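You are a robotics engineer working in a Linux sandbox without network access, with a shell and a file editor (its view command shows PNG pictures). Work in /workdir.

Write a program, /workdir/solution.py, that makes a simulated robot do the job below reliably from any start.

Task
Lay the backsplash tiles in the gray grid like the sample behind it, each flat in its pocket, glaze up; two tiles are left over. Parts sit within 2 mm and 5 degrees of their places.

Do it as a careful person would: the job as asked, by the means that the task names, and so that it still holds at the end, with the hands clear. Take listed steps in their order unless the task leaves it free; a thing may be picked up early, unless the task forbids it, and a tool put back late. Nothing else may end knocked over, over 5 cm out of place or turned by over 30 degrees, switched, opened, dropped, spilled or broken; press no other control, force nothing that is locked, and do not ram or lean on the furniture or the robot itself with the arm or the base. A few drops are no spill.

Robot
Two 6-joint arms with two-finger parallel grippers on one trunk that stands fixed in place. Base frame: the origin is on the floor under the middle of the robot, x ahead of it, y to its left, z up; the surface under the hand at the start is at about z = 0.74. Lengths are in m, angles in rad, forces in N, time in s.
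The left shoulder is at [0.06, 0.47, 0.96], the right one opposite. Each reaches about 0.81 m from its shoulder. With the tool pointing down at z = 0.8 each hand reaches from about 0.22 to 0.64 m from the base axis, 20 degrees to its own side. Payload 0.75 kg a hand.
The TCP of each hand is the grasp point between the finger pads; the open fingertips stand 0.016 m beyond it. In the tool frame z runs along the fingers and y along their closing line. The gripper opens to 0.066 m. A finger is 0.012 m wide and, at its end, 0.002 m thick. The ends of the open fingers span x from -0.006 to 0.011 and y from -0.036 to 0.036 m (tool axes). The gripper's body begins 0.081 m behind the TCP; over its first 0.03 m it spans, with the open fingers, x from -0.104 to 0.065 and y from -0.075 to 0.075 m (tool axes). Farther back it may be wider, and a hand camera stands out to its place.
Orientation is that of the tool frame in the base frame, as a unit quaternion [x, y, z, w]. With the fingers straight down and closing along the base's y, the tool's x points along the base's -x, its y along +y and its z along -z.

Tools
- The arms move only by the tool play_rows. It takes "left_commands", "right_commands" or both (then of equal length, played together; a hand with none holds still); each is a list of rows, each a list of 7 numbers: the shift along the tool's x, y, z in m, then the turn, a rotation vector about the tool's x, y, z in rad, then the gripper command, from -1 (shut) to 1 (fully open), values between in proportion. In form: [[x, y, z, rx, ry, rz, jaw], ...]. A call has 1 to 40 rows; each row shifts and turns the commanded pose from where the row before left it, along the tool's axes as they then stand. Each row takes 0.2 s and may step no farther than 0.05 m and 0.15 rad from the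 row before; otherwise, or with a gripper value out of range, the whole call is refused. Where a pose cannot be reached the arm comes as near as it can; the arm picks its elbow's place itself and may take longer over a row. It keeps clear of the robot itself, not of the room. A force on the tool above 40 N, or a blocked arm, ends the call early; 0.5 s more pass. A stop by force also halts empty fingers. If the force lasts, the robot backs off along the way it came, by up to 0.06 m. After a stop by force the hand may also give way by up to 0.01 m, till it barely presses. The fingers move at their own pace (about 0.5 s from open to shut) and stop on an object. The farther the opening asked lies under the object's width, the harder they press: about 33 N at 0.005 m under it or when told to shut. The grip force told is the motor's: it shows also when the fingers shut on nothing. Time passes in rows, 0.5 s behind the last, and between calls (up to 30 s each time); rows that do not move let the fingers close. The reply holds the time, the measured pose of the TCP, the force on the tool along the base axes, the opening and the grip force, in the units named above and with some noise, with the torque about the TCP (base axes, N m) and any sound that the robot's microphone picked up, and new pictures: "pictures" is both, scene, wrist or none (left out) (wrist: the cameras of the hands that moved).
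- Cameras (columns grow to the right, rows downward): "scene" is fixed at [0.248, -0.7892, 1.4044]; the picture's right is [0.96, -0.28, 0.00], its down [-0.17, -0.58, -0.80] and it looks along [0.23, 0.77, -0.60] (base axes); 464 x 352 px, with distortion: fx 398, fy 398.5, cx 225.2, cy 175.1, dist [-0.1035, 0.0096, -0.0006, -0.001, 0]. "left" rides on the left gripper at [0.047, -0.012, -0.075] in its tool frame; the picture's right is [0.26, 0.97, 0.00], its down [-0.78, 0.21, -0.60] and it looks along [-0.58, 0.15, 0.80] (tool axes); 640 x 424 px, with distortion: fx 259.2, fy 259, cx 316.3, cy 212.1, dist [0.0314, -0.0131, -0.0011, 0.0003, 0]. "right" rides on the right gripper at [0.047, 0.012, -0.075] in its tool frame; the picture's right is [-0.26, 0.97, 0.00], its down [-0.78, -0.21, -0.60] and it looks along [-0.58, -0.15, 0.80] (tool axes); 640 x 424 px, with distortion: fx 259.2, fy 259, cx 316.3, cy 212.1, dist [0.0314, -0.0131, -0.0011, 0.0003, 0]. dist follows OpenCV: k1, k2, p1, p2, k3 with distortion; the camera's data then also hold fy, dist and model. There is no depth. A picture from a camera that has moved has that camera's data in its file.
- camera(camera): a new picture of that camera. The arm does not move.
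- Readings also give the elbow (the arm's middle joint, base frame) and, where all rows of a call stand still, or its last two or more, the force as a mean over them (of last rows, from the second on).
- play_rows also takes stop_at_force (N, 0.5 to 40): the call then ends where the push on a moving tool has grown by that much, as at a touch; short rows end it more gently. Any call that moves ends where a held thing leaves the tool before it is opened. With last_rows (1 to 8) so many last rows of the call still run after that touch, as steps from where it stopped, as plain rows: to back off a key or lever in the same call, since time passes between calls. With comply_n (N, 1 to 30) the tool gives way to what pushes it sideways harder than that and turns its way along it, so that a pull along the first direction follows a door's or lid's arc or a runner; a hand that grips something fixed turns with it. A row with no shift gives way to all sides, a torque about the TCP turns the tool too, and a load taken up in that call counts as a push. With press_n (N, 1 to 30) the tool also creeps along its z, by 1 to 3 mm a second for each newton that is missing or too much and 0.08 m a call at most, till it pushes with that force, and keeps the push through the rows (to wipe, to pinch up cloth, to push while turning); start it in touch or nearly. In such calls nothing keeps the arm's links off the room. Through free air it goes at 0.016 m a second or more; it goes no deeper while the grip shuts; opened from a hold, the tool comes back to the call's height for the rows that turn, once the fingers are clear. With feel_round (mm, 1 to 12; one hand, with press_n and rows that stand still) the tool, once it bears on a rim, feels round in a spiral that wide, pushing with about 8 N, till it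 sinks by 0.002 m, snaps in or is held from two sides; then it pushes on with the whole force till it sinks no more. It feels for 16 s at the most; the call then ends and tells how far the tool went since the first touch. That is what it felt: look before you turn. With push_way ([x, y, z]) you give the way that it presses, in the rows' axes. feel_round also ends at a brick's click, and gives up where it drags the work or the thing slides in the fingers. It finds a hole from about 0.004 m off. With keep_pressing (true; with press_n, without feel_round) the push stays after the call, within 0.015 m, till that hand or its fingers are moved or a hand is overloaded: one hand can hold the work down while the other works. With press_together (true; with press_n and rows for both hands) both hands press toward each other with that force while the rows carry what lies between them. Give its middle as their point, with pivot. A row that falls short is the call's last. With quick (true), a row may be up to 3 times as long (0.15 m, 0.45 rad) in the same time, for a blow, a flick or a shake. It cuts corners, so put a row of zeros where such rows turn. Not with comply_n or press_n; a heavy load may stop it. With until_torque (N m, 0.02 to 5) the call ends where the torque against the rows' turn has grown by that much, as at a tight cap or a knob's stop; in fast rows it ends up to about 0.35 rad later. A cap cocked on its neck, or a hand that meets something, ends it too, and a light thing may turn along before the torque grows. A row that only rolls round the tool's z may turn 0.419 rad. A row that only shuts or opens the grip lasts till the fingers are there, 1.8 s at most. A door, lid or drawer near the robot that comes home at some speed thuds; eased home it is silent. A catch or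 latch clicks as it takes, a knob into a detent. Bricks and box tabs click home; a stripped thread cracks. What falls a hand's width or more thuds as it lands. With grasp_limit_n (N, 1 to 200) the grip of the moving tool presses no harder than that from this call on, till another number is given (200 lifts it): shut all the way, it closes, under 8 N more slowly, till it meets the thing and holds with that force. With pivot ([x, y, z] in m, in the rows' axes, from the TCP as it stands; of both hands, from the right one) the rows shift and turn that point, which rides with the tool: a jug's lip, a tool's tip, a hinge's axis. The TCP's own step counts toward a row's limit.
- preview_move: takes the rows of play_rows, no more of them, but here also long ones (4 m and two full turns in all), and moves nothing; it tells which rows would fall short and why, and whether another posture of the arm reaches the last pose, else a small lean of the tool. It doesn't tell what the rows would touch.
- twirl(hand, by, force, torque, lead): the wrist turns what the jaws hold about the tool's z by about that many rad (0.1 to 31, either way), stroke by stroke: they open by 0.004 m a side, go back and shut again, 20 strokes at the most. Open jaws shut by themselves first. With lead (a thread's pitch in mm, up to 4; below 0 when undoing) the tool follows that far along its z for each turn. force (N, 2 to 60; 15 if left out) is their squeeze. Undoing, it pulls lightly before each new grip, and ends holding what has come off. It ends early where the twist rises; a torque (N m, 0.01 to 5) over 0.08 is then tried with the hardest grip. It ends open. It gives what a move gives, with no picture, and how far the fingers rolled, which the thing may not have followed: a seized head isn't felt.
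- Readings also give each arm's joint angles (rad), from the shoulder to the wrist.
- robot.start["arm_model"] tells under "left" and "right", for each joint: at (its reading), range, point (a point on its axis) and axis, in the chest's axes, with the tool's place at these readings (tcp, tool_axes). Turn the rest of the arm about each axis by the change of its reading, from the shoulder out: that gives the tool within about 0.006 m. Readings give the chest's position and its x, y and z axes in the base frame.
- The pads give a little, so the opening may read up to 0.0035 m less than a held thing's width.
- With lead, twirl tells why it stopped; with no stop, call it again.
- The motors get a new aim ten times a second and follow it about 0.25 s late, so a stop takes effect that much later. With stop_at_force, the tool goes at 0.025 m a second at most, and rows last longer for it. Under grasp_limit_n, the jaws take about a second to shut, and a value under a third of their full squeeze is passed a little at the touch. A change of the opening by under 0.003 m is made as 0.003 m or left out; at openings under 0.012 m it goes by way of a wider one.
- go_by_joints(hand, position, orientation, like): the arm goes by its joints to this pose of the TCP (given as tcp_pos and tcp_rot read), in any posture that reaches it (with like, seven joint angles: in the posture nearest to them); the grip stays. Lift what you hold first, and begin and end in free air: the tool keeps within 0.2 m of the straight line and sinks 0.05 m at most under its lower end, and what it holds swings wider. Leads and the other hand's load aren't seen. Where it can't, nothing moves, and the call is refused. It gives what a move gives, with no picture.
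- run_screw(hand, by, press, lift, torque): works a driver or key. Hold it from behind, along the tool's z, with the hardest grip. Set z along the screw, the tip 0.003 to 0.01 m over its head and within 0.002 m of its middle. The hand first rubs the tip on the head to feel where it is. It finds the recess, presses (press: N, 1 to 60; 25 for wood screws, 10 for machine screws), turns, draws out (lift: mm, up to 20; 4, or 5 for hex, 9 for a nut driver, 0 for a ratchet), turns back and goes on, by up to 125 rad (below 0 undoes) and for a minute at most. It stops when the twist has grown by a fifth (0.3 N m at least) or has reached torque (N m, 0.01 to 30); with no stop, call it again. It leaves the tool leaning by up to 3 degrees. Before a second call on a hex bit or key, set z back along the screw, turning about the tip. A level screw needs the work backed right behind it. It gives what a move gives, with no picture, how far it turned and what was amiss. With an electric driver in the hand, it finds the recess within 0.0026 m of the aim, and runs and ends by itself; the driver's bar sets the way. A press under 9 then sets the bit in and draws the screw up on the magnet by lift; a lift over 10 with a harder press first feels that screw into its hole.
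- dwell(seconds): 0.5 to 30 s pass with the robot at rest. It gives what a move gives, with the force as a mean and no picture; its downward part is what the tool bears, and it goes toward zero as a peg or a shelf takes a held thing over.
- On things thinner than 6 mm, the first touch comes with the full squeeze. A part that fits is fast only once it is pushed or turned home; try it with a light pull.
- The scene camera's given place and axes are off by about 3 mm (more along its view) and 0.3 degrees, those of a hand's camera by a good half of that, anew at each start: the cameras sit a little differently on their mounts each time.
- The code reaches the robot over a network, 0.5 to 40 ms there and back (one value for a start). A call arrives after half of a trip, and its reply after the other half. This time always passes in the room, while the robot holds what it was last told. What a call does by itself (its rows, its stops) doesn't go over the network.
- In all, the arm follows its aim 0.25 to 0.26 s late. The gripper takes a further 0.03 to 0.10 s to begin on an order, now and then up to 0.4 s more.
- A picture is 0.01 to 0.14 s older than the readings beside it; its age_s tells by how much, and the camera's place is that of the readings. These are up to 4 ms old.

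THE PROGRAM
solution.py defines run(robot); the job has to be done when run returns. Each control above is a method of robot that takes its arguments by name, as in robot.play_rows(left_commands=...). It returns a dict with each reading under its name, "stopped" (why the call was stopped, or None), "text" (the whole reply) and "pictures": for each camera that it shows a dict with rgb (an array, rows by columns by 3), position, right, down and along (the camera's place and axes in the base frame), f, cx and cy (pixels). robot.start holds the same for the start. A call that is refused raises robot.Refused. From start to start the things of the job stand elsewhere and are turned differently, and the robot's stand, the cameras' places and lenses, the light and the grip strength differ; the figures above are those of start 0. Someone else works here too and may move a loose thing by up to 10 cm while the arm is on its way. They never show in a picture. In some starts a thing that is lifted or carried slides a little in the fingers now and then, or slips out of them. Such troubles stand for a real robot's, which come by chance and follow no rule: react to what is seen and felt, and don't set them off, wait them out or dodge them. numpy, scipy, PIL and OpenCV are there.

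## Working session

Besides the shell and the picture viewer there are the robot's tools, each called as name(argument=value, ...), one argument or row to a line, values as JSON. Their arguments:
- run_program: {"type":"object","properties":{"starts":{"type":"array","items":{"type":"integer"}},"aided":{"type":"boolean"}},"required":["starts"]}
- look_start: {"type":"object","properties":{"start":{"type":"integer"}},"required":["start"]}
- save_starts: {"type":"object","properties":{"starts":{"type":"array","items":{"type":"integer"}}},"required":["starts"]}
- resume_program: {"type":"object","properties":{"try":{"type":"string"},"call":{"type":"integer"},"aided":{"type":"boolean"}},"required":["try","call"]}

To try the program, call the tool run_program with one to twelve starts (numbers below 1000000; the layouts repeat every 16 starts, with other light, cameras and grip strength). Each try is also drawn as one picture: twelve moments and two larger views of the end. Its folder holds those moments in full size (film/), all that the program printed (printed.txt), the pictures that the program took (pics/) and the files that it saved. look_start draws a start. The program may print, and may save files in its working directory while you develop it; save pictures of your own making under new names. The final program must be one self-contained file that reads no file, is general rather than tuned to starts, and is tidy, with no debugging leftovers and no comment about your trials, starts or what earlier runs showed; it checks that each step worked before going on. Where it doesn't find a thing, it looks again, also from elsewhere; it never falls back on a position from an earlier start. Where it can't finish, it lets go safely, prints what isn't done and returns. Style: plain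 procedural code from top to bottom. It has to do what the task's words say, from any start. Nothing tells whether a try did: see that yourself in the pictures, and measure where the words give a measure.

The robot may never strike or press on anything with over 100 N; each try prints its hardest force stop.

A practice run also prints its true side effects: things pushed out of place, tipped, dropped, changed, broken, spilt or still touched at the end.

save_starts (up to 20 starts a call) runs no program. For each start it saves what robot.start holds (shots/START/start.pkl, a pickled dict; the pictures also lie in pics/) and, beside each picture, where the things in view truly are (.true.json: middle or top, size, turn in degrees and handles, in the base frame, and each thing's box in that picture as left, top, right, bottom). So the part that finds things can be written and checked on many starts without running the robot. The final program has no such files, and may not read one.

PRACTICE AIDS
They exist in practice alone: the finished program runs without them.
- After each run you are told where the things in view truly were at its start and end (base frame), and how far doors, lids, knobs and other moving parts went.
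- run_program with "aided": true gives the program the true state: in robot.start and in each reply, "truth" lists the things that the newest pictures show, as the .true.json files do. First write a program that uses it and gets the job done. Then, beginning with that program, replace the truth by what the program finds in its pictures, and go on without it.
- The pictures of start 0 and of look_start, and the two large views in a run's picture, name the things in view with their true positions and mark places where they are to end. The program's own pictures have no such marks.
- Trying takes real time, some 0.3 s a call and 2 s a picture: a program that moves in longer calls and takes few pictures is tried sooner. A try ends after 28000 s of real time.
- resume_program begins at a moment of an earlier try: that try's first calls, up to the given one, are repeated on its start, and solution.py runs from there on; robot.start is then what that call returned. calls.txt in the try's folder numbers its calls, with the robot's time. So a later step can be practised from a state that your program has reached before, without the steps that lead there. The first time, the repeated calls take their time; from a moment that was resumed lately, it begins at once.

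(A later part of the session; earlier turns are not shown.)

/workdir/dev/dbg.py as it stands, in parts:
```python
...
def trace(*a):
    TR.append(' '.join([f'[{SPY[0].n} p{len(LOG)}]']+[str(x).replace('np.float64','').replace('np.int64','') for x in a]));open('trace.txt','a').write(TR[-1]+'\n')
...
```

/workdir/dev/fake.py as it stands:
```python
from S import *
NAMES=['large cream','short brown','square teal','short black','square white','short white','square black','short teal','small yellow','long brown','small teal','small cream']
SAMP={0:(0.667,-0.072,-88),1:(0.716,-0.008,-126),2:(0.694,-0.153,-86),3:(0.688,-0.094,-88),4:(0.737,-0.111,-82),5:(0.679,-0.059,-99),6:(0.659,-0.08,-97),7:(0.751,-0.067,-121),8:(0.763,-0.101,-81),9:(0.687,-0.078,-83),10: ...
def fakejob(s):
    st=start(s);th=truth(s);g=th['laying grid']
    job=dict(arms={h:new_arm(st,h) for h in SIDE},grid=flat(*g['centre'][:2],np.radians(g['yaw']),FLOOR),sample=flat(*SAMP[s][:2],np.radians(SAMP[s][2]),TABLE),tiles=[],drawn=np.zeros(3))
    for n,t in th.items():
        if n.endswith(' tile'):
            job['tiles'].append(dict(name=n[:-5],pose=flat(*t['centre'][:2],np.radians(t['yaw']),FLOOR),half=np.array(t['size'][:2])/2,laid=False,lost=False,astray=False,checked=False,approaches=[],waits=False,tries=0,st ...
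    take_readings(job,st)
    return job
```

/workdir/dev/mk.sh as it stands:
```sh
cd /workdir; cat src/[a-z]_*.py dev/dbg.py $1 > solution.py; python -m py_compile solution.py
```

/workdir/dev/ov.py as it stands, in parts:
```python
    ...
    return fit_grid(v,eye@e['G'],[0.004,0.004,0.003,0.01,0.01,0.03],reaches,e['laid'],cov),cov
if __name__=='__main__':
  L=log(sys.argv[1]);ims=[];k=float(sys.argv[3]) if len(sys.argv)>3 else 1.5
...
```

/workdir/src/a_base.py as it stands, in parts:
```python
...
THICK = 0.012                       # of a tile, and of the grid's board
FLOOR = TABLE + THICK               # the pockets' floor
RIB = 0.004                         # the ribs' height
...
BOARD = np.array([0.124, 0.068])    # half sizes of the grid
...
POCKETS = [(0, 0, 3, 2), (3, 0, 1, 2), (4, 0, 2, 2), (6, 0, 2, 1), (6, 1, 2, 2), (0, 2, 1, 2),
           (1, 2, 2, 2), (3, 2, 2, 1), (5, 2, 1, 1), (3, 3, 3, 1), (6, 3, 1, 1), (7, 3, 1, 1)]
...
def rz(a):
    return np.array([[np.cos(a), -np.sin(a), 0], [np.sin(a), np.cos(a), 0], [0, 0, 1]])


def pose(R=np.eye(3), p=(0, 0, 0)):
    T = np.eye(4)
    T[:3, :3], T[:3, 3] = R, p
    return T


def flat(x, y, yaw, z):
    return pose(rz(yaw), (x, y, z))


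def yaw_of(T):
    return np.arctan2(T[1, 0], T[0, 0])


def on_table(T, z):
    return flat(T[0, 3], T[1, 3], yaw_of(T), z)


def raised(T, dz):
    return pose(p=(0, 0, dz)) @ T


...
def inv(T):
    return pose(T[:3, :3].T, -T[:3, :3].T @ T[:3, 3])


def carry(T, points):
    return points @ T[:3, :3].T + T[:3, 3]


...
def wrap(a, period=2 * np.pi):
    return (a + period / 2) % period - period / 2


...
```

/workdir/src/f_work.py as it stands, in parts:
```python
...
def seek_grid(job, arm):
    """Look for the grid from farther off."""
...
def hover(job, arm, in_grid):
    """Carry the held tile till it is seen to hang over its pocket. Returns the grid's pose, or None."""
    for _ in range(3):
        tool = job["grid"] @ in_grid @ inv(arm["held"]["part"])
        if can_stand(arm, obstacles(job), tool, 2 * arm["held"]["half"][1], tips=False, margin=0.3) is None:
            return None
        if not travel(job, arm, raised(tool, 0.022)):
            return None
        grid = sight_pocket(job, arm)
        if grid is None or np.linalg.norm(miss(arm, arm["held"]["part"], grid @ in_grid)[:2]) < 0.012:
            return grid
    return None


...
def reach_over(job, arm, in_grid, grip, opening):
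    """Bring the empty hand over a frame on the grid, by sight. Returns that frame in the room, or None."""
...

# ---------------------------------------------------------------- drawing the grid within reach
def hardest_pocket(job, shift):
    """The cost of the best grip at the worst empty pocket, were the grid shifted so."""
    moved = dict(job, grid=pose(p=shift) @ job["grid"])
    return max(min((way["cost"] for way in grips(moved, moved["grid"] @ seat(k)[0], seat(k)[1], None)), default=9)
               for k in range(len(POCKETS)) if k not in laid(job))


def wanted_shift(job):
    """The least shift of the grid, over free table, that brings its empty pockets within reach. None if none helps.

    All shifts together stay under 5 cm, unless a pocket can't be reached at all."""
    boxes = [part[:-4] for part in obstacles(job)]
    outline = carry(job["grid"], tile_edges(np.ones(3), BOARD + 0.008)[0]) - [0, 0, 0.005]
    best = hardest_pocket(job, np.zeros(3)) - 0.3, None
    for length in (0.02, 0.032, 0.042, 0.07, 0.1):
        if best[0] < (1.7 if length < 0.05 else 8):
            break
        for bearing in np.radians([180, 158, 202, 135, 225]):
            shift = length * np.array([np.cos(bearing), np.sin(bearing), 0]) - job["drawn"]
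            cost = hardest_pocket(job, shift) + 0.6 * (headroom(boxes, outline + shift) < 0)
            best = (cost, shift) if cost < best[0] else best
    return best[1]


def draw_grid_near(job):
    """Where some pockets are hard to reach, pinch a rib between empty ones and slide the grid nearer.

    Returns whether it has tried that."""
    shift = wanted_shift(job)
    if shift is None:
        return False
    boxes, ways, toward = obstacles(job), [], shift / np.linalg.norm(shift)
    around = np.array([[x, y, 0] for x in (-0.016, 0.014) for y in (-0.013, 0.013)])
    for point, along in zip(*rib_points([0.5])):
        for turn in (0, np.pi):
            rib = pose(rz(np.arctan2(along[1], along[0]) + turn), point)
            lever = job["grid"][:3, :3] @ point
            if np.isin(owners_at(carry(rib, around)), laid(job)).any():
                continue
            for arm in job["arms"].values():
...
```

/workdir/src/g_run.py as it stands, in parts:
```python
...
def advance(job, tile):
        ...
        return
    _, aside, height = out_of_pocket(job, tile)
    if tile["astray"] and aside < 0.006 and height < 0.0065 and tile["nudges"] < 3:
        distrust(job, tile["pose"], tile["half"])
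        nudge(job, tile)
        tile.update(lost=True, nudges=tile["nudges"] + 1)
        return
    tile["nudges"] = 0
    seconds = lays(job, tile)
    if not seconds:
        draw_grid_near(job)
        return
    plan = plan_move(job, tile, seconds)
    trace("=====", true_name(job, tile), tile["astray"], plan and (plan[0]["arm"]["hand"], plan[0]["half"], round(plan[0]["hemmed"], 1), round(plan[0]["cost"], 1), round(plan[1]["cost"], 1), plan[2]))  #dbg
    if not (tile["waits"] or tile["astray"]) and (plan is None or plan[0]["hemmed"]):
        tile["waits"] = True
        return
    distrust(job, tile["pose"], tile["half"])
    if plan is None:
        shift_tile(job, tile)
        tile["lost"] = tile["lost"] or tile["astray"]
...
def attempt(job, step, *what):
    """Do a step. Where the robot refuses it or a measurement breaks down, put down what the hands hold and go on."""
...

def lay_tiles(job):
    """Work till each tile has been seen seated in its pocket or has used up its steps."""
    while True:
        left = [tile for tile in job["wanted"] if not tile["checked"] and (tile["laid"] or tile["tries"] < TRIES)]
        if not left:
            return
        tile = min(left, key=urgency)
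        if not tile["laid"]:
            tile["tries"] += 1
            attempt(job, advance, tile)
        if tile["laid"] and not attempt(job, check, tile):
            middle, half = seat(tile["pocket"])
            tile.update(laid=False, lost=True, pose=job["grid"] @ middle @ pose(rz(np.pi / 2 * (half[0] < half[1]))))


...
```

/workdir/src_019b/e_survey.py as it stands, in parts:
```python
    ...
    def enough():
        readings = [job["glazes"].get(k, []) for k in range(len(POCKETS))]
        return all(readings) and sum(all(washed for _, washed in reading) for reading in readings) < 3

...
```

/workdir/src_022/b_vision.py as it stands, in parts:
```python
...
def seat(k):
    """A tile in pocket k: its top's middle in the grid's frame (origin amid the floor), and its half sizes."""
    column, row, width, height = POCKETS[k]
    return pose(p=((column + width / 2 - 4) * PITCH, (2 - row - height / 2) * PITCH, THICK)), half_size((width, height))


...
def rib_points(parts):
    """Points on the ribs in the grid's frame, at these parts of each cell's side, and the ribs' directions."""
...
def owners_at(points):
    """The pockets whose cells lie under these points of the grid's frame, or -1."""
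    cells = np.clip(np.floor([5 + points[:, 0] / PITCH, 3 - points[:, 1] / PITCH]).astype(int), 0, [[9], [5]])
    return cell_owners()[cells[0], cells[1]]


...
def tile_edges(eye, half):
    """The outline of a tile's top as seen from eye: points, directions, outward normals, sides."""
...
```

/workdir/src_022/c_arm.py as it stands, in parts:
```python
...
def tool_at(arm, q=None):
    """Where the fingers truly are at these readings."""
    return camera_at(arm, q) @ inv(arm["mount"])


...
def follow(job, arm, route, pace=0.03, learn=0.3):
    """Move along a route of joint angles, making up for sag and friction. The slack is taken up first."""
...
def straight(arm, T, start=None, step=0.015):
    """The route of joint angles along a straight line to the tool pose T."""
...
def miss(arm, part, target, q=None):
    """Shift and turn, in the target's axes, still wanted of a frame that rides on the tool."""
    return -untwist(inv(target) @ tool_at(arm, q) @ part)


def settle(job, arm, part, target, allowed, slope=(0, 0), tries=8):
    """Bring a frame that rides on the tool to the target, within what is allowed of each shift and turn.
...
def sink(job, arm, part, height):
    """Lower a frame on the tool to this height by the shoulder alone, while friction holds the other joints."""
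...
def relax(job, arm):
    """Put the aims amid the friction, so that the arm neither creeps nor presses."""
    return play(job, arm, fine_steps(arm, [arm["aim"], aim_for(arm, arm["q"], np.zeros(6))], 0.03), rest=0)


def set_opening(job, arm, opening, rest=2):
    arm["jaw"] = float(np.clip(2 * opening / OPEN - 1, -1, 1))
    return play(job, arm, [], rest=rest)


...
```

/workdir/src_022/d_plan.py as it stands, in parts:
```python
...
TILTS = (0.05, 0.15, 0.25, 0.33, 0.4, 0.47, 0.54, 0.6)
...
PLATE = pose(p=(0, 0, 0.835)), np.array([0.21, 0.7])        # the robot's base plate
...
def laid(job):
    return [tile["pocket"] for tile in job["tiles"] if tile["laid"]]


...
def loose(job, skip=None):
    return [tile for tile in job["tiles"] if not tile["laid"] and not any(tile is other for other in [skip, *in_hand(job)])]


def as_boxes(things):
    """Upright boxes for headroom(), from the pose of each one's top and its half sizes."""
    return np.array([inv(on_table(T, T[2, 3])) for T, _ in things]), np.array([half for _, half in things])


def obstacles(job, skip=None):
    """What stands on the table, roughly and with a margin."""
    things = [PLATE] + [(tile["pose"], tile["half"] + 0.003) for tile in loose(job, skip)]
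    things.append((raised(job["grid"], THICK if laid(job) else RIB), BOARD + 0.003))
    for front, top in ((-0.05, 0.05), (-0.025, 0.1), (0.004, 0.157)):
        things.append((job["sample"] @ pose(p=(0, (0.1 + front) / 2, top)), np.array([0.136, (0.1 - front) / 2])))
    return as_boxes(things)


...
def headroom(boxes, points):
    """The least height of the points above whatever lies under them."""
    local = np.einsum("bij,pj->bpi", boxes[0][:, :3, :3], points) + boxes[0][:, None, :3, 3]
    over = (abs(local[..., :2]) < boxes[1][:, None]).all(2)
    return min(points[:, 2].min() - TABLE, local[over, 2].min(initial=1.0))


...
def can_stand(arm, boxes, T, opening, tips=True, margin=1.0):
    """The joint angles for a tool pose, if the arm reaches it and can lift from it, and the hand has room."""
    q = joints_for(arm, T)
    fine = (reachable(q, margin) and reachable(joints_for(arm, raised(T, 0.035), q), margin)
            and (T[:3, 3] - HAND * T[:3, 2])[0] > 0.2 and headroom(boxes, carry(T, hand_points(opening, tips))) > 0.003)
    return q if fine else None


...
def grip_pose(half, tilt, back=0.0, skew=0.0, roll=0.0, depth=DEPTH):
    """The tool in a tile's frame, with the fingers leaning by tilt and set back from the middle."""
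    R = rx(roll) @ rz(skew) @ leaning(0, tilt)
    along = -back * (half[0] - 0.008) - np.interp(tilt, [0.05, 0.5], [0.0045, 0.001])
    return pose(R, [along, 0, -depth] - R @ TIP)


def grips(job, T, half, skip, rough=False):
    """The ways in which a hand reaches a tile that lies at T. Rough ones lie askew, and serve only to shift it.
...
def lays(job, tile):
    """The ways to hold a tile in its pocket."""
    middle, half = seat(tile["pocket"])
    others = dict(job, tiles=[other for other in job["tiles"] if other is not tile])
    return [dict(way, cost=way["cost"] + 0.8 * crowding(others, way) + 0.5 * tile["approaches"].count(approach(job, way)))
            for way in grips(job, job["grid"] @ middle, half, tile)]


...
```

```bash
cd /workdir; cp -r src src_024; python - <<'E'
import re
p='src/f_work.py';s=open(p).read()
i=s.index("# ---------------------------------------------------------------- drawing the grid within reach")
s=s[:i]+'''# ---------------------------------------------------------------- drawing the grid within reach
def hardest_pocket(job, grid, enough=9):
    """The cost of the best grip at the worst empty pocket, were the grid there. It looks no further than enough."""
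    worst, empty = 0, [(grid @ seat(k)[0], seat(k)[1]) for k in range(len(POCKETS)) if k not in laid(job)]
    for T, half in sorted(empty, key=lambda pocket: -pocket[0][0, 3]):
        if worst < enough:
            worst = max(worst, min((way["cost"] for way in grips(dict(job, grid=grid), T, half, None)), default=9))
    return worst


def slid(grid, move):
    return flat(*(grid[:2, 3] + move[:2]), yaw_of(grid) + move[2], FLOOR)


def wanted_move(job):
    """The shift (x, y) and turn of the grid that best brings its empty pockets within reach. None if it may stay.

    All moves together stay under 5 cm, unless a pocket can't be reached at all. A turn helps where the wrists
    would have to roll beyond their stops. Coming near a tile costs a little, meeting one more, a tall thing most."""
    boxes, best = [part[:-1] for part in obstacles(job)], (hardest_pocket(job, job["grid"]), None)
    tight, wide = (tile_edges(np.ones(3), BOARD + margin)[0] - [0, 0, 0.005] for margin in (0, 0.014))
    for length in (0.02, 0.032, 0.042, 0.07, 0.1):
        for turn in (0, -0.22, 0.22, -0.36, 0.36):
            for bearing in np.radians([180, 158, 202, 135, 225, 100, 260]):
                move = np.array([length * np.cos(bearing), length * np.sin(bearing), turn]) - job["drawn"]
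                far, goal = np.linalg.norm(move[:2]), slid(job["grid"], move)
                swept = np.vstack([carry(slid(job["grid"], part * move), tight) for part in (0.25, 0.5, 0.75, 1)])
                cost = (0.3 + 20 * far + 2.5 * abs(move[2]) + 3.5 * (length > 0.05)
                        - 300 * min(0, headroom(boxes, swept)) + 0.4 * (headroom(boxes, carry(goal, wide)) < 0))
                if far > max(0.012, 0.08 * abs(move[2])) and cost < best[0]:
                    cost += hardest_pocket(job, goal, best[0] - cost)
                    best = (cost, move) if cost < best[0] else best
    return best[1]


def pinch_for(job, move):
    """The hand, the rib between empty pockets and the grip on it by which the grid follows this move best, or None."""
    boxes, ways, far = obstacles(job), [], np.linalg.norm(move[:2])
    toward, around = np.r_[move[:2] / far, 0], np.array([[x, y, 0] for x in (-0.016, 0.014) for y in (-0.013, 0.013)])
    for point, along in zip(*rib_points([0.5])):
        lever = job["grid"][:3, :3] @ point
        cost = 3 * abs(np.cross(lever, toward)[2] - 0.005 * move[2] / far) - lever @ toward
        for turn in (0, np.pi):
            rib = pose(rz(np.arctan2(along[1], along[0]) + turn), point)
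            if np.isin(owners_at(carry(rib, around)), laid(job)).any():
                continue
            for arm in job["arms"].values():
                for tilt in TILTS:
                    grip = grip_pose(np.zeros(2), tilt, depth=0)
                    ends = [can_stand(arm, boxes, slid(job["grid"], part * move) @ rib @ grip, 0.016, False, 2) for part in (0, 1)]
                    if ends[0] is not None and ends[1] is not None and abs(ends[0] - ends[1]).max() < 1.5:
                        ways.append((cost + 0.2 * tilt ** 2, arm, rib, grip))
    return min(ways, key=lambda way: way[0])[1:] if ways else None


def slide_grid(job, move, arm, rib, grip):
    """Pinch a rib, slide the grid by it, let go, and see where the grid has got to."""
    frame = reach_over(job, arm, rib, grip, 0.016)
    if frame is None:
        return
    settle(job, arm, inv(grip), raised(frame, 0.005), np.array([0.002, 0.001, 0.002, 0.03, 0.03, 0.03]))
    sink(job, arm, inv(grip), frame[2, 3] - 0.0005)
    relax(job, arm)
    set_opening(job, arm, 0, rest=4)
    trace("pinched", arm["width"], miss(arm, inv(grip), frame) * 1000, move, arm["hand"], rib[:2, 3])  #dbg
    before, first, ahead = job["grid"], tool_at(arm), move
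    hold = inv(before) @ first
    for _ in range(2):
        if 0.001 < arm["width"] < 0.004:
            follow(job, arm, straight(arm, slid(before, ahead) @ hold, step=0.006), 0.006, learn=0)
            job["grid"] = on_table(tool_at(arm) @ inv(hold), FLOOR)
            ahead = ahead + np.clip(move - move_between(before, job["grid"]), -0.02, 0.02)
            trace("pulled", arm["width"], move_between(before, job["grid"]) * 1000)  #dbg
    relax(job, arm)
    set_opening(job, arm, 0.012, rest=4)
    felt = move_between(before, job["grid"])
    seek_grid(job, arm)
    seen = move_between(before, job["grid"])
    job["drawn"] += seen if np.linalg.norm((seen - felt)[:2]) < 0.025 else felt
    trace("drawn", job["drawn"] * 1000, seen * 1000)  #dbg


def draw_grid_near(job):
    """While some pockets are hard to reach, slide the grid to where they are easier."""
    for _ in range(4):
        move = wanted_move(job)
        pinch = None if move is None else pinch_for(job, move)
        if pinch is None:
            break
        slide_grid(job, move, *pinch)
    job["judged"] = job["grid"]
'''
s=s.replace('''def wanted_move(job):''','''def move_between(first, second):
    return np.r_[second[:2, 3] - first[:2, 3], wrap(yaw_of(second) - yaw_of(first))]


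def wanted_move(job):''')
s=s.replace('''    before, first, ahead = job["grid"], tool_at(arm), move
    hold = inv(before) @ first
''','''    before, hold, ahead = job["grid"], inv(job["grid"]) @ tool_at(arm), move
''')
open(p,'w').write(s)

p='src/d_plan.py';s=open(p).read()
s=s.replace('''    """What stands on the table, roughly and with a margin."""
    things = [PLATE] + [(tile["pose"], tile["half"] + 0.003) for tile in loose(job, skip)]
    things.append((raised(job["grid"], THICK if laid(job) else RIB), BOARD + 0.003))
    for front, top in ((-0.05, 0.05), (-0.025, 0.1), (0.004, 0.157)):
        things.append((job["sample"] @ pose(p=(0, (0.1 + front) / 2, top)), np.array([0.136, (0.1 - front) / 2])))
    return as_boxes(things)
''','''    """What stands on the table, roughly and with a margin. The grid comes last."""
    things = [PLATE] + [(tile["pose"], tile["half"] + 0.003) for tile in loose(job, skip)]
    for front, top in ((-0.05, 0.05), (-0.025, 0.1), (0.004, 0.157)):
        things.append((job["sample"] @ pose(p=(0, (0.1 + front) / 2, top)), np.array([0.136, (0.1 - front) / 2])))
    return as_boxes(things + [(raised(job["grid"], THICK if laid(job) else RIB), BOARD + 0.003)])
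''')
open(p,'w').write(s)

p='src/g_run.py';s=open(p).read()
s=s.replace('''    seconds = lays(job, tile)
    if not seconds:
        draw_grid_near(job)
        return
''','''    if abs(move_between(job["judged"], job["grid"]) * [1, 1, 0.1]).max() > 0.008 or not lays(job, tile):
        draw_grid_near(job)
    seconds = lays(job, tile)
    if not seconds:
        return
''')
s=s.replace('''        for _ in range(3):
            if not attempt(job, draw_grid_near):
                break
        lay_tiles(job)
''','''        lay_tiles(job)
''')
s=s.replace('''               drawn=np.zeros(3))''','''               judged=np.eye(4), drawn=np.zeros(3))''')
open(p,'w').write(s)
E
cd dev; cat > t24.py <<'E'
from fake import *
np.set_printoptions(precision=2,suppress=True,linewidth=200)
for s in range(16):
    job=fakejob(s);t0=time.time()
    h0=hardest_pocket(job,job['grid']);sh=wanted_move(job);pin=None
    if sh is not None:
        pin=pinch_for(job,sh);job['grid']=slid(job['grid'],sh)
    h1=hardest_pocket(job,job['grid']);t1=time.time()
    print(s,round(h0,1),None if sh is None else sh*100,round(h1,1),round(t1-t0,1),pin and (pin[0]['hand'],pin[1][:2,3]*1000))
E
python t24.py
```

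```text
0 4.0 [-3.2  0.  22. ] 0.4 7.0 ('right', array([-42., -56.]))
1 1.0 None 1.0 2.2 None
2 0.4 None 0.4 2.0 None
3 0.1 None 0.1 2.2 None
4 9 [ -3.89  -1.57 -22.  ] 1.4 8.8 ('right', array([ 42., -56.]))
5 0.4 None 0.4 2.3 None
6 0.6 None 0.6 1.8 None
7 3.7 [-4.2  0.   0. ] 0.6 5.4 ('left', array([-14., -56.]))
8 1.6 [-2.97 -1.2   0.  ] 0.5 3.4 ('right', array([-42., -56.]))
9 0.4 None 0.4 2.4 None
10 9 [-3.89 -1.57 36.  ] 0.7 5.8 ('right', array([-112.,   14.]))
11 0.3 None 0.3 2.2 None
12 1.1 None 1.1 3.1 None
13 0.3 None 0.3 2.3 None
14 9 [-2.26 -2.26  0.  ] 2.5 5.4 ('right', array([ 42., -56.]))
15 1.8 [-1.85  0.75  0.  ] 1.0 4.5 ('left', array([-14., -56.]))
```

```bash
cd /workdir; sed -i 's/20 \* far + 2.5 \* abs(move\[2\])/20 * far + 3.5 * abs(move[2])/' src/f_work.py; cd dev; cat > t34.py <<'E'
from fake import *
def draw(job,goal,name):
    im=np.full((520,460,3),255,np.uint8)
    def box(T,h,c):
        P=carry(T,np.array([[1,1,0],[1,-1,0],[-1,-1,0],[-1,1,0]])*np.r_[h,0]);u=np.stack([230-P[:,1]*500,520-(P[:,0]-.25)*500-150],1)
        cv2.polylines(im,[(u*16).round().astype(np.int32)],True,c,1,cv2.LINE_AA,4)
    box(job['grid'],BOARD,(0,0,0))
    if goal is not None: box(goal,BOARD,(0,0,255))
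    for t in job['tiles']: box(t['pose'],t['half'],(255,0,0) if t['pocket'] is not None else (0,160,0))
    box(job['sample']@pose(p=(0,.025,0)),(.136,.075),(0,128,255));cv2.putText(im,name,(5,20),0,.6,(0,0,0))
    return im[:380]
if __name__=='__main__':
    ims=[]
    for s in (0,4,7,8,10,14):
        job=fakejob(s);m=wanted_move(job);g=None if m is None else slid(job['grid'],m)
        print(s,m,g is not None and hardest_pocket(job,g));ims.append(draw(job,g,str(s)))
    cv2.imwrite('m.png',np.vstack([np.hstack(ims[:3]),np.hstack(ims[3:])]))
E
python t34.py
```

```text
0 [-0.0297  0.012   0.    ] 0.9909123754963431
4 [-0.0389 -0.0157 -0.22  ] 1.3853471124847758
7 [-0.042  0.     0.   ] 0.6348727091406683
8 [-0.0297 -0.012   0.    ] 0.5001132805146142
10 [-0.042  0.     0.22 ] 1.1136018359457687
14 [-0.0226 -0.0226  0.    ] 2.5416539325911125
```

View /workdir/dev/m.png

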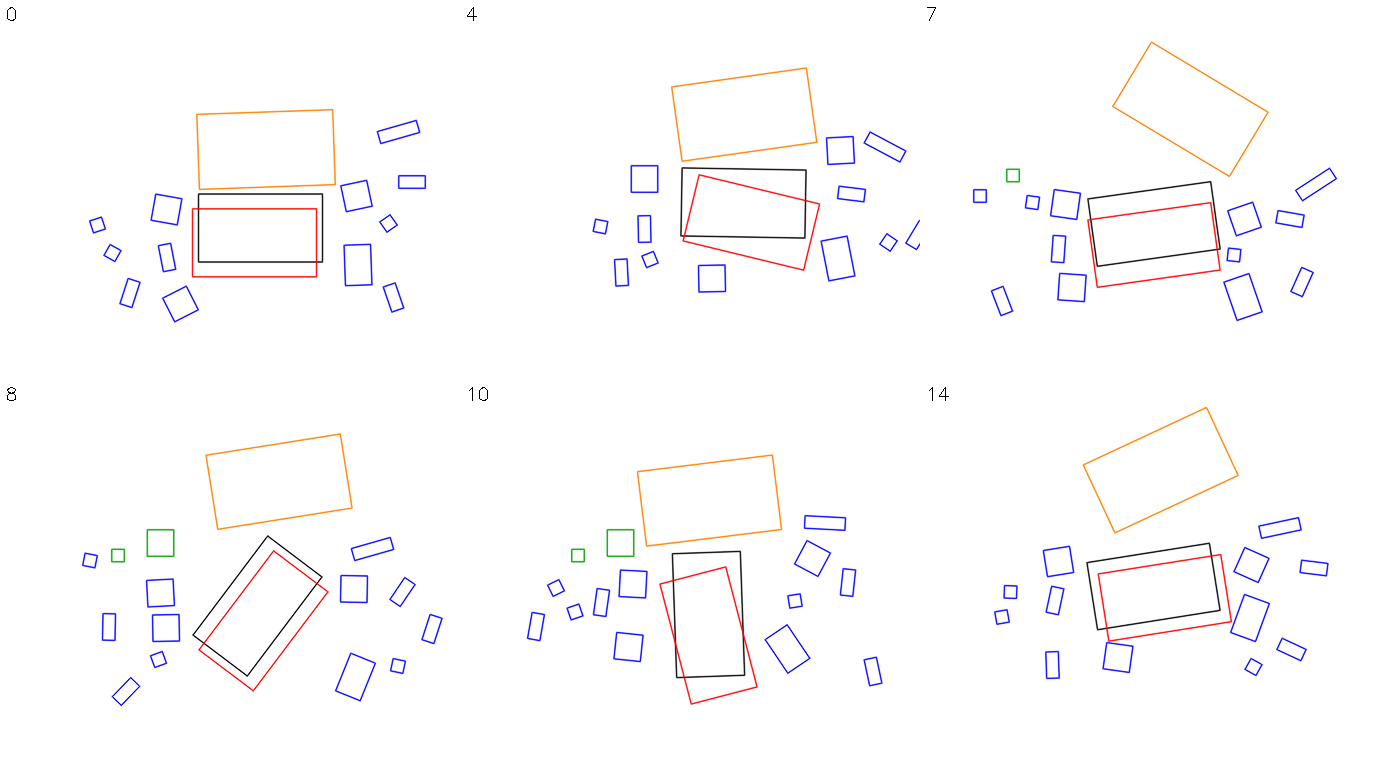

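```bash
cd /workdir; python - <<'E'
p='src/f_work.py';s=open(p).read()
s=s.replace("cost = (0.3 + 20 * far","cost = (0.45 + 20 * far")
s=s.replace('''    for _ in range(4):
        move = wanted_move(job)
        pinch = None if move is None else pinch_for(job, move)
        if pinch is None:
            break
        slide_grid(job, move, *pinch)
    job["judged"] = job["grid"]
''','''    while job["slides"] < SLIDES:
        move = wanted_move(job)
        pinch = None if move is None else pinch_for(job, move)
        if pinch is None:
            return
        job["slides"] += 1
        slide_grid(job, move, *pinch)
''')
s=s.replace('''drawing the grid within reach
def hardest''','''drawing the grid within reach
SLIDES = 8              # at the most


def hardest''')
open(p,'w').write(s)
p='src/g_run.py';s=open(p).read()
s=s.replace('''    if abs(move_between(job["judged"], job["grid"]) * [1, 1, 0.1]).max() > 0.008 or not lays(job, tile):
        draw_grid_near(job)
''','''    draw_grid_near(job)
''')
s=s.replace("judged=np.eye(4), drawn=np.zeros(3))","slides=0, drawn=np.zeros(3))")
open(p,'w').write(s)
E
cd dev; sed -i 's/drawn=np.zeros(3))$/drawn=np.zeros(3),slides=0)/' fake.py; cat > t35.py <<'E'
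from fake import *
import sys
np.set_printoptions(precision=1,suppress=True,linewidth=200)
job=fakejob(4);job['sample'][0,3]=.9;job['tiles']=[]
for yaw in (-135,-60,-52,-45,-38,-30,0,20,45):
  for x,y in ((.42,-.03),(.48,.03),(.54,-.06),(.56,0)):
    job['grid']=G=flat(x,y,np.radians(yaw),FLOOR);t0=time.time()
    m=wanted_move(job);pin=None if m is None else pinch_for(job,m)
    print(yaw,x,y,round(hardest_pocket(job,G),1),None if m is None else (m*100,round(hardest_pocket(job,slid(G,m)),1),pin and (pin[0]['hand'],pin[1][:2,3]*1000)),round(time.time()-t0,1),flush=True)
E
python t35.py
```

```text
-135 0.42 -0.03 9 (array([-2.3,  2.3,  0. ]), np.float64(0.2), ('left', array([-14., -56.]))) 2.8
-135 0.48 0.03 9 (array([-3.9,  1.6, 22. ]), np.float64(0.5), ('left', array([-14., -56.]))) 5.2
-135 0.54 -0.06 9 (array([-2.3, -2.3, 22. ]), np.float64(0.7), ('right', array([112., -42.]))) 4.5
-135 0.56 0 9 (array([ -3.,  -3., -22.]), np.float64(1.9), ('right', array([112.,  14.]))) 2.9
-60 0.42 -0.03 0.1 None 0.8
-60 0.48 0.03 0.5 None 0.6
-60 0.54 -0.06 9 (array([-3. ,  1.2,  0. ]), np.float64(0.3), ('right', array([-70., -56.]))) 2.5
-60 0.56 0 2.4 (array([-3.9, -1.6,  0. ]), np.float64(0.6), ('left', array([-14., -56.]))) 2.7
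-52 0.42 -0.03 0.8 None 0.6
-52 0.48 0.03 3.9 (array([-3. , -1.2,  0. ]), np.float64(0.3), ('right', array([-14., -56.]))) 2.2
-52 0.54 -0.06 9 (array([ -2.,   0., -22.]), np.float64(0.3), ('right', array([ 14., -56.]))) 3.3
-52 0.56 0 9 (array([ -3. ,  -1.2, -22. ]), np.float64(0.7), ('left', array([ 14., -28.]))) 3.3
-45 0.42 -0.03 1.3 None 1.5
-45 0.48 0.03 9 (array([ -1.4,  -1.4, -22. ]), np.float64(0.3), ('left', array([-28., -42.]))) 2.7
-45 0.54 -0.06 9 (array([-2.3, -2.3,  0. ]), np.float64(1.0), ('right', array([-14., -56.]))) 4.8
-45 0.56 0 9 (array([ -3.2,   0. , -22. ]), np.float64(1.1), ('left', array([-112.,  -42.]))) 3.0
-38 0.42 -0.03 0.1 None 0.6
-38 0.48 0.03 1.6 (array([-3.2,  0. ,  0. ]), np.float64(0.4), ('left', array([-70., -56.]))) 1.7
-38 0.54 -0.06 1.4 None 0.8
-38 0.56 0 9 (array([-3., -3.,  0.]), np.float64(1.7), ('left', array([-14., -56.]))) 2.6
-30 0.42 -0.03 0.1 None 0.6
-30 0.48 0.03 0.8 None 0.6
-30 0.54 -0.06 2.7 (array([-3.9, -1.6,  0. ]), np.float64(0.5), ('right', array([-42., -56.]))) 2.7
-30 0.56 0 9 (array([-3.,  3.,  0.]), np.float64(2.7), ('left', array([-112.,   42.]))) 3.4
0 0.42 -0.03 0.5 None 0.9
0 0.48 0.03 9 (array([-3.9, -1.6,  0. ]), np.float64(0.8), ('left', array([-112.,  -42.]))) 3.0
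0 0.54 -0.06 9 (array([-3., -3.,  0.]), np.float64(2.1), ('right', array([-70., -56.]))) 3.5
0 0.56 0 9 (array([ -4.2,   0. , -36. ]), np.float64(3.1), ('right', array([-112.,  -42.]))) 2.7
20 0.42 -0.03 0.4 None 0.9
20 0.48 0.03 1.8 (array([-2.3,  2.3,  0. ]), np.float64(0.5), ('left', array([-28.,  42.]))) 3.3
20 0.54 -0.06 9 (array([-3., -3.,  0.]), np.float64(1.1), ('right', array([-112.,  -42.]))) 4.2
20 0.56 0 9 (array([-9.3, -3.7,  0. ]), np.float64(0.7), ('right', array([-98.,   0.]))) 3.3
45 0.42 -0.03 9 (array([-0.3, -2. , 22. ]), np.float64(0.2), ('right', array([-112.,  -14.]))) 4.8
45 0.48 0.03 9 (array([-1.4, -1.4, 22. ]), np.float64(0.3), ('left', array([-98.,  56.]))) 4.0
45 0.54 -0.06 9 (array([ -4.2,   0. , -22. ]), np.float64(1.1), ('right', array([-98.,  56.]))) 3.3
45 0.56 0 9 (array([-4.2,  0. , 22. ]), np.float64(1.2), ('right', array([-112.,   42.]))) 1.9
```

```bash
cd /workdir; sh dev/mk.sh; python -c "import solution"
```

```text
(no output)
```

run_program(
  starts=[52,64,68,71,74,78,90,94],
  aided=true,
)

```text
start 52: the program ran to its end; ended at 1446 s after 810 calls; force stops 0; side effects: none; picture: runs/025_start52/film.png
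truly, at the start (base frame, m): laying grid middle [0.585, -0.106, 0.748], turned -91.0 degrees; large cream tile middle [0.474, -0.295, 0.746], turned 11.0 degrees; short brown tile middle [0.446, 0.138, 0.746], turned 3.0 degrees; square teal tile middle [0.434, -0.043, 0.746], turned -89.0 degrees; short black tile middle [0.603, -0.322, 0.746], turned -97.0 degrees; square white tile middle [0.633, 0.092, 0.746], turned -90.0 degrees; short white tile middle [0.521, -0.455, 0.746], turned -31.0 degrees; square black tile middle [0.69, -0.3, 0.746], turned -87.0 degrees; short teal tile middle [0.533, 0.092, 0.746], turned 1.0 degrees; small yellow tile middle [0.472, 0.081, 0.746], turned -68.0 degrees; long brown tile middle [0.697, -0.389, 0.746], turned -118.0 degrees; small teal tile middle [0.506, -0.396, 0.746], turned -124.0 degrees; small cream tile middle [0.538, 0.18, 0.746], turned -101.0 degrees
truly, at the end (base frame, m): laying grid middle [0.549, -0.119, 0.748], turned -102.0 degrees; large cream tile middle [0.592, -0.056, 0.758], turned -102.0 degrees; short brown tile middle [0.58, -0.111, 0.758], turned -12.0 degrees; square teal tile middle [0.57, -0.152, 0.758], turned -102.0 degrees; short black tile middle [0.573, -0.21, 0.758], turned -102.0 degrees; square white tile middle [0.531, -0.201, 0.758], turned -102.0 degrees; short white tile middle [0.542, -0.017, 0.758], turned -12.0 degrees; square black tile middle [0.533, -0.058, 0.758], turned -12.0 degrees; short teal tile middle [0.536, -0.116, 0.758], turned -102.0 degrees; small yellow tile middle [0.526, -0.157, 0.758], turned -102.0 degrees; long brown tile middle [0.505, -0.124, 0.758], turned -102.0 degrees; small teal tile middle [0.493, -0.179, 0.758], turned -102.0 degrees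; small cream tile middle [0.487, -0.205, 0.758], turned 168.0 degrees; scrap tray middle [0.57, -0.56, 0.751], turned -90.0 degrees
All 12 tiles are laid and were seen flat in their pockets.
calls 810 pics 155 real 684 cpu 72

start 64: the program ran to its end; ended at 1462 s after 832 calls; force stops 0; side effects: none; picture: runs/025_start64/film.png
truly, at the start (base frame, m): laying grid middle [0.535, -0.06, 0.748], turned -90.0 degrees; large cream tile middle [0.461, -0.255, 0.746], turned 2.0 degrees; short brown tile middle [0.405, 0.201, 0.746], turned -18.0 degrees; square teal tile middle [0.383, 0.1, 0.746], turned -63.0 degrees; short black tile middle [0.627, -0.363, 0.746], turned -90.0 degrees; square white tile middle [0.572, 0.128, 0.746], turned -100.0 degrees; short white tile middle [0.396, -0.326, 0.746], turned 19.0 degrees; square black tile middle [0.599, -0.252, 0.746], turned -78.0 degrees; short teal tile middle [0.476, 0.127, 0.746], turned 11.0 degrees; small yellow tile middle [0.485, 0.236, 0.746], turned -119.0 degrees; long brown tile middle [0.727, -0.336, 0.746], turned -74.0 degrees; small teal tile middle [0.544, -0.316, 0.746], turned -55.0 degrees; small cream tile middle [0.541, 0.266, 0.746], turned -72.0 degrees; mosaic sample middle [0.692, -0.07, 0.817], turned -87.0 degrees; small white tile middle [0.64, 0.225, 0.746], turned -90.0 degrees; square brown tile middle [0.665, 0.14, 0.746], turned -90.0 degrees
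truly, at the end (base frame, m): laying grid middle [0.504, -0.075, 0.748], turned -91.0 degrees; large cream tile middle [0.534, -0.005, 0.758], turned -91.0 degrees; short brown tile middle [0.532, -0.061, 0.758], turned 179.0 degrees; square teal tile middle [0.532, -0.104, 0.758], turned -91.0 degrees; short black tile middle [0.545, -0.16, 0.758], turned -92.0 degrees; square white tile middle [0.502, -0.159, 0.758], turned -91.0 degrees; short white tile middle [0.478, 0.024, 0.758], turned -1.0 degrees; square black tile middle [0.477, -0.019, 0.758], turned -91.0 degrees; short teal tile middle [0.491, -0.074, 0.758], turned -91.0 degrees; small yellow tile middle [0.489, -0.117, 0.758], turned 179.0 degrees; long brown tile middle [0.461, -0.088, 0.758], turned -91.0 degrees; small teal tile middle [0.461, -0.143, 0.758], turned -1.0 degrees; small cream tile middle [0.461, -0.172, 0.758], turned -91.0 degrees; scrap tray middle [0.52, -0.51, 0.751], turned -90.0 degrees; small white tile middle [0.64, 0.225, 0.746], turned -90.0 degrees
All 12 tiles are laid and were seen flat in their pockets.
calls 832 pics 157 real 694 cpu 70

start 68: the program ran to its end; ended at 1355 s after 727 calls; force stops 0; side effects: none; picture: runs/025_start68/film.png
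truly, at the start (base frame, m): laying grid middle [0.585, -0.106, 0.748], turned -91.0 degrees; large cream tile middle [0.474, -0.295, 0.746], turned 11.0 degrees; short brown tile middle [0.446, 0.138, 0.746], turned 3.0 degrees; square teal tile middle [0.434, -0.043, 0.746], turned -89.0 degrees; short black tile middle [0.603, -0.322, 0.746], turned -97.0 degrees; square white tile middle [0.633, 0.092, 0.746], turned -90.0 degrees; short white tile middle [0.521, -0.455, 0.746], turned -31.0 degrees; square black tile middle [0.69, -0.3, 0.746], turned -87.0 degrees; short teal tile middle [0.533, 0.092, 0.746], turned 1.0 degrees; small yellow tile middle [0.472, 0.081, 0.746], turned -68.0 degrees; long brown tile middle [0.697, -0.389, 0.746], turned -118.0 degrees; small teal tile middle [0.506, -0.396, 0.746], turned -124.0 degrees; small cream tile middle [0.538, 0.18, 0.746], turned -101.0 degrees; mosaic sample middle [0.762, -0.107, 0.817], turned -80.0 degrees; small white tile middle [0.69, 0.175, 0.746], turned -90.0 degrees
truly, at the end (base frame, m): laying grid middle [0.554, -0.117, 0.748], turned -100.0 degrees; large cream tile middle [0.595, -0.053, 0.758], turned -100.0 degrees; short brown tile middle [0.584, -0.108, 0.758], turned -10.0 degrees; square teal tile middle [0.577, -0.149, 0.758], turned -100.0 degrees; short black tile middle [0.58, -0.208, 0.758], turned -100.0 degrees; square white tile middle [0.54, -0.2, 0.758], turned 80.0 degrees; short white tile middle [0.544, -0.016, 0.758], turned -10.0 degrees; square black tile middle [0.536, -0.058, 0.758], turned -10.0 degrees; short teal tile middle [0.541, -0.115, 0.758], turned -100.0 degrees; small yellow tile middle [0.532, -0.156, 0.758], turned -100.0 degrees; long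 brown tile middle [0.51, -0.124, 0.758], turned -100.0 degrees; small teal tile middle [0.5, -0.179, 0.758], turned -100.0 degrees; small cream tile middle [0.495, -0.207, 0.758], turned 170.0 degrees; scrap tray middle [0.57, -0.56, 0.751], turned -90.0 degrees
All 12 tiles are laid and were seen flat in their pockets.
calls 727 pics 137 real 640 cpu 68

start 71: the program ran to its end; ended at 1722 s after 914 calls; force stops 0; side effects: none; picture: runs/025_start71/film.png
truly, at the start (base frame, m): laying grid middle [0.543, -0.007, 0.748], turned -82.0 degrees; large cream tile middle [0.397, -0.185, 0.746], turned 19.0 degrees; short brown tile middle [0.389, 0.297, 0.746], turned 21.0 degrees; square teal tile middle [0.416, 0.157, 0.746], turned -94.0 degrees; short black tile middle [0.553, -0.279, 0.746], turned -100.0 degrees; square white tile middle [0.582, 0.17, 0.746], turned -8.0 degrees; short white tile middle [0.427, -0.303, 0.746], turned -24.0 degrees; square black tile middle [0.553, -0.188, 0.746], turned -71.0 degrees; short teal tile middle [0.493, 0.184, 0.746], turned -4.0 degrees; small yellow tile middle [0.586, 0.236, 0.746], turned -98.0 degrees; long brown tile middle [0.622, -0.331, 0.746], turned -57.0 degrees; small teal tile middle [0.481, -0.167, 0.746], turned -96.0 degrees; small cream tile middle [0.599, 0.341, 0.746], turned -90.0 degrees; small white tile middle [0.64, 0.275, 0.746], turned -90.0 degrees; square brown tile middle [0.665, 0.19, 0.746], turned -90.0 degrees
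truly, at the end (base frame, m): laying grid middle [0.538, -0.009, 0.748], turned -67.0 degrees; large cream tile middle [0.537, 0.066, 0.758], turned -67.0 degrees; short brown tile middle [0.558, 0.015, 0.758], turned 23.0 degrees; square teal tile middle [0.574, -0.024, 0.758], turned -157.0 degrees; short black tile middle [0.609, -0.071, 0.758], turned -67.0 degrees; square white tile middle [0.571, -0.087, 0.758], turned 23.0 degrees; short white tile middle [0.474, 0.071, 0.758], turned 23.0 degrees; square black tile middle [0.49, 0.031, 0.758], turned -67.0 degrees; short teal tile middle [0.525, -0.014, 0.758], turned 113.0 degrees; small yellow tile middle [0.54, -0.053, 0.758], turned -67.0 degrees; long brown tile middle [0.504, -0.039, 0.758], turned 113.0 degrees; small teal tile middle [0.525, -0.09, 0.758], turned -68.0 degrees; small cream tile middle [0.536, -0.116, 0.758], turned -158.0 degrees; scrap tray middle [0.52, -0.46, 0.751], turned -90.0 degrees; tap handle middle [0.523, -0.61, 0.876], turned -90.0 degrees; faucet bonnet middle [0.523, -0.61, 0.817], turned -90.0 degrees
The left arm was stopped: stopped in row 9 (left hand): the held thing left the tool; the commanded pose is now the measured one
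All 12 tiles are laid and were seen flat in their pockets.
calls 914 pics 162 real 774 cpu 70

start 74: the program ran to its end; ended at 1536 s after 835 calls; force stops 0; side effects: none; picture: runs/025_start74/film.png
truly, at the start (base frame, m): laying grid middle [0.522, -0.036, 0.748], turned 2.0 degrees; large cream tile middle [0.453, -0.194, 0.746], turned 34.0 degrees; short brown tile middle [0.498, 0.309, 0.746], turned -10.0 degrees; square teal tile middle [0.457, 0.124, 0.746], turned -96.0 degrees; short black tile middle [0.586, -0.315, 0.746], turned 174.0 degrees; square white tile middle [0.583, 0.115, 0.746], turned -93.0 degrees; short white tile middle [0.408, -0.365, 0.746], turned 12.0 degrees; square black tile middle [0.634, -0.244, 0.746], turned -118.0 degrees; short teal tile middle [0.546, 0.178, 0.746], turned -8.0 degrees; small yellow tile middle [0.527, 0.231, 0.746], turned -71.0 degrees; long brown tile middle [0.705, -0.269, 0.746], turned -93.0 degrees; small teal tile middle [0.549, -0.209, 0.746], turned -81.0 degrees; small cream tile middle [0.575, 0.269, 0.746], turned -64.0 degrees; small white tile middle [0.64, 0.225, 0.746], turned -90.0 degrees; square brown tile middle [0.665, 0.14, 0.746], turned -90.0 degrees
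truly, at the end (base frame, m): laying grid middle [0.48, -0.041, 0.748], turned 14.0 degrees; large cream tile middle [0.405, -0.029, 0.758], turned -166.0 degrees; short brown tile middle [0.459, -0.016, 0.758], turned 104.0 degrees; square teal tile middle [0.501, -0.006, 0.758], turned -76.0 degrees; short black tile middle [0.552, 0.021, 0.758], turned -166.0 degrees; square white tile middle [0.561, -0.021, 0.758], turned -166.0 degrees; short white tile middle [0.391, -0.091, 0.758], turned 104.0 degrees; square black tile middle [0.433, -0.081, 0.758], turned -76.0 degrees; short teal tile middle [0.482, -0.054, 0.758], turned 14.0 degrees; small yellow tile middle [0.524, -0.044, 0.758], turned -76.0 degrees; long brown tile middle [0.503, -0.079, 0.758], turned -166.0 degrees; small teal tile middle [0.557, -0.065, 0.758], turned -76.0 degrees; small cream tile middle [0.585, -0.058, 0.758], turned -76.0 degrees; scrap tray middle [0.52, -0.51, 0.751], turned -90.0 degrees; small white tile middle [0.64, 0.225, 0.746], turned -90.0 degrees
All 12 tiles are laid and were seen flat in their pockets.
calls 835 pics 150 real 706 cpu 66

start 78: the program ran to its end; ended at 1900 s after 988 calls; force stops 0; side effects: none; picture: runs/025_start78/film.png
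truly, at the start (base frame, m): laying grid middle [0.578, -0.006, 0.748], turned -81.0 degrees; large cream tile middle [0.515, -0.199, 0.746], turned -20.0 degrees; short brown tile middle [0.421, 0.196, 0.746], turned 2.0 degrees; square teal tile middle [0.436, 0.065, 0.746], turned 172.0 degrees; short black tile middle [0.615, -0.327, 0.746], turned -97.0 degrees; square white tile middle [0.628, 0.184, 0.746], turned -81.0 degrees; short white tile middle [0.452, -0.282, 0.746], turned 65.0 degrees; square black tile middle [0.621, -0.202, 0.746], turned -114.0 degrees; short teal tile middle [0.55, 0.191, 0.746], turned -12.0 degrees; small yellow tile middle [0.567, 0.28, 0.746], turned -92.0 degrees; long brown tile middle [0.695, -0.259, 0.746], turned -78.0 degrees; small teal tile middle [0.417, -0.206, 0.746], turned -119.0 degrees; small cream tile middle [0.517, 0.297, 0.746], turned -80.0 degrees
truly, at the end (base frame, m): laying grid middle [0.566, -0.037, 0.748], turned -80.0 degrees; large cream tile middle [0.582, 0.037, 0.758], turned -80.0 degrees; short brown tile middle [0.591, -0.018, 0.758], turned -170.0 degrees; square teal tile middle [0.598, -0.059, 0.758], turned 100.0 degrees; short black tile middle [0.621, -0.113, 0.758], turned -80.0 degrees; square white tile middle [0.579, -0.12, 0.758], turned -80.0 degrees; short white tile middle [0.521, 0.055, 0.758], turned 10.0 degrees; square black tile middle [0.528, 0.013, 0.758], turned -170.0 degrees; short teal tile middle [0.553, -0.039, 0.758], turned -80.0 degrees; small yellow tile middle [0.559, -0.08, 0.758], turned -79.0 degrees; long brown tile middle [0.526, -0.058, 0.758], turned -80.0 degrees; small teal tile middle [0.536, -0.112, 0.758], turned -80.0 degrees; small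 cream tile middle [0.54, -0.141, 0.758], turned -80.0 degrees; scrap tray middle [0.57, -0.46, 0.751], turned -90.0 degrees
All 12 tiles are laid and were seen flat in their pockets.
calls 988 pics 172 real 852 cpu 89

start 90: the program ran to its end; ended at 1463 s after 791 calls; force stops 0; side effects: none; picture: runs/025_start90/film.png
truly, at the start (base frame, m): laying grid middle [0.522, -0.036, 0.748], turned 2.0 degrees; large cream tile middle [0.453, -0.194, 0.746], turned 34.0 degrees; short brown tile middle [0.498, 0.309, 0.746], turned -10.0 degrees; square teal tile middle [0.457, 0.124, 0.746], turned -96.0 degrees; short black tile middle [0.586, -0.315, 0.746], turned 174.0 degrees; square white tile middle [0.583, 0.115, 0.746], turned -93.0 degrees; short white tile middle [0.408, -0.365, 0.746], turned 12.0 degrees; square black tile middle [0.634, -0.244, 0.746], turned -118.0 degrees; short teal tile middle [0.546, 0.178, 0.746], turned -8.0 degrees; small yellow tile middle [0.527, 0.231, 0.746], turned -71.0 degrees; long brown tile middle [0.705, -0.269, 0.746], turned -93.0 degrees; small teal tile middle [0.549, -0.209, 0.746], turned -81.0 degrees; small cream tile middle [0.575, 0.269, 0.746], turned -64.0 degrees; small white tile middle [0.64, 0.225, 0.746], turned -90.0 degrees; square brown tile middle [0.665, 0.14, 0.746], turned -90.0 degrees
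truly, at the end (base frame, m): laying grid middle [0.483, -0.04, 0.748], turned 14.0 degrees; large cream tile middle [0.408, -0.03, 0.758], turned -166.0 degrees; short brown tile middle [0.462, -0.016, 0.758], turned 104.0 degrees; square teal tile middle [0.504, -0.007, 0.758], turned -76.0 degrees; short black tile middle [0.555, 0.021, 0.758], turned -166.0 degrees; square white tile middle [0.565, -0.021, 0.758], turned -76.0 degrees; short white tile middle [0.395, -0.091, 0.758], turned 104.0 degrees; square black tile middle [0.435, -0.081, 0.758], turned -75.0 degrees; short teal tile middle [0.486, -0.054, 0.758], turned 14.0 degrees; small yellow tile middle [0.527, -0.044, 0.758], turned -76.0 degrees; long brown tile middle [0.507, -0.078, 0.758], turned -166.0 degrees; small teal tile middle [0.56, -0.065, 0.758], turned -76.0 degrees; small cream tile middle [0.588, -0.058, 0.758], turned -76.0 degrees; scrap tray middle [0.52, -0.51, 0.751], turned -90.0 degrees; tap handle middle [0.523, -0.66, 0.876], turned -90.0 degrees; brass ferrule middle [0.523, -0.66, 0.836], turned -90.0 degrees
All 12 tiles are laid and were seen flat in their pockets.
calls 791 pics 136 real 647 cpu 58

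start 94: the program ran to its end; ended at 1953 s after 996 calls; force stops 0; side effects: none; picture: runs/025_start94/film.png
truly, at the start (base frame, m): laying grid middle [0.578, -0.006, 0.748], turned -81.0 degrees; large cream tile middle [0.515, -0.199, 0.746], turned -20.0 degrees; short brown tile middle [0.421, 0.196, 0.746], turned 2.0 degrees; square teal tile middle [0.436, 0.065, 0.746], turned 172.0 degrees; short black tile middle [0.615, -0.327, 0.746], turned -97.0 degrees; square white tile middle [0.628, 0.184, 0.746], turned -81.0 degrees; short white tile middle [0.452, -0.282, 0.746], turned 65.0 degrees; square black tile middle [0.621, -0.202, 0.746], turned -114.0 degrees; short teal tile middle [0.55, 0.191, 0.746], turned -12.0 degrees; small yellow tile middle [0.567, 0.28, 0.746], turned -92.0 degrees; long brown tile middle [0.695, -0.259, 0.746], turned -78.0 degrees; small teal tile middle [0.417, -0.206, 0.746], turned -119.0 degrees; small cream tile middle [0.517, 0.297, 0.746], turned -80.0 degrees
truly, at the end (base frame, m): laying grid middle [0.559, -0.024, 0.748], turned -79.0 degrees; large cream tile middle [0.573, 0.051, 0.758], turned -79.0 degrees; short brown tile middle [0.584, -0.005, 0.758], turned -168.0 degrees; square teal tile middle [0.592, -0.045, 0.758], turned 101.0 degrees; short black tile middle [0.617, -0.098, 0.758], turned -79.0 degrees; square white tile middle [0.576, -0.107, 0.758], turned -79.0 degrees; short white tile middle [0.513, 0.066, 0.758], turned 11.0 degrees; square black tile middle [0.521, 0.025, 0.758], turned -78.0 degrees; short teal tile middle [0.546, -0.026, 0.758], turned -79.0 degrees; small yellow tile middle [0.554, -0.068, 0.758], turned 102.0 degrees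; long brown tile middle [0.521, -0.046, 0.758], turned -79.0 degrees; small teal tile middle [0.533, -0.1, 0.758], turned -79.0 degrees; small cream tile middle [0.538, -0.129, 0.758], turned -79.0 degrees; scrap tray middle [0.57, -0.46, 0.751], turned -90.0 degrees
The right arm was stopped: stopped in row 9 (right hand): the held thing left the tool; the commanded pose is now the measured one
All 12 tiles are laid and were seen flat in their pockets.
calls 996 pics 174 real 854 cpu 82
```

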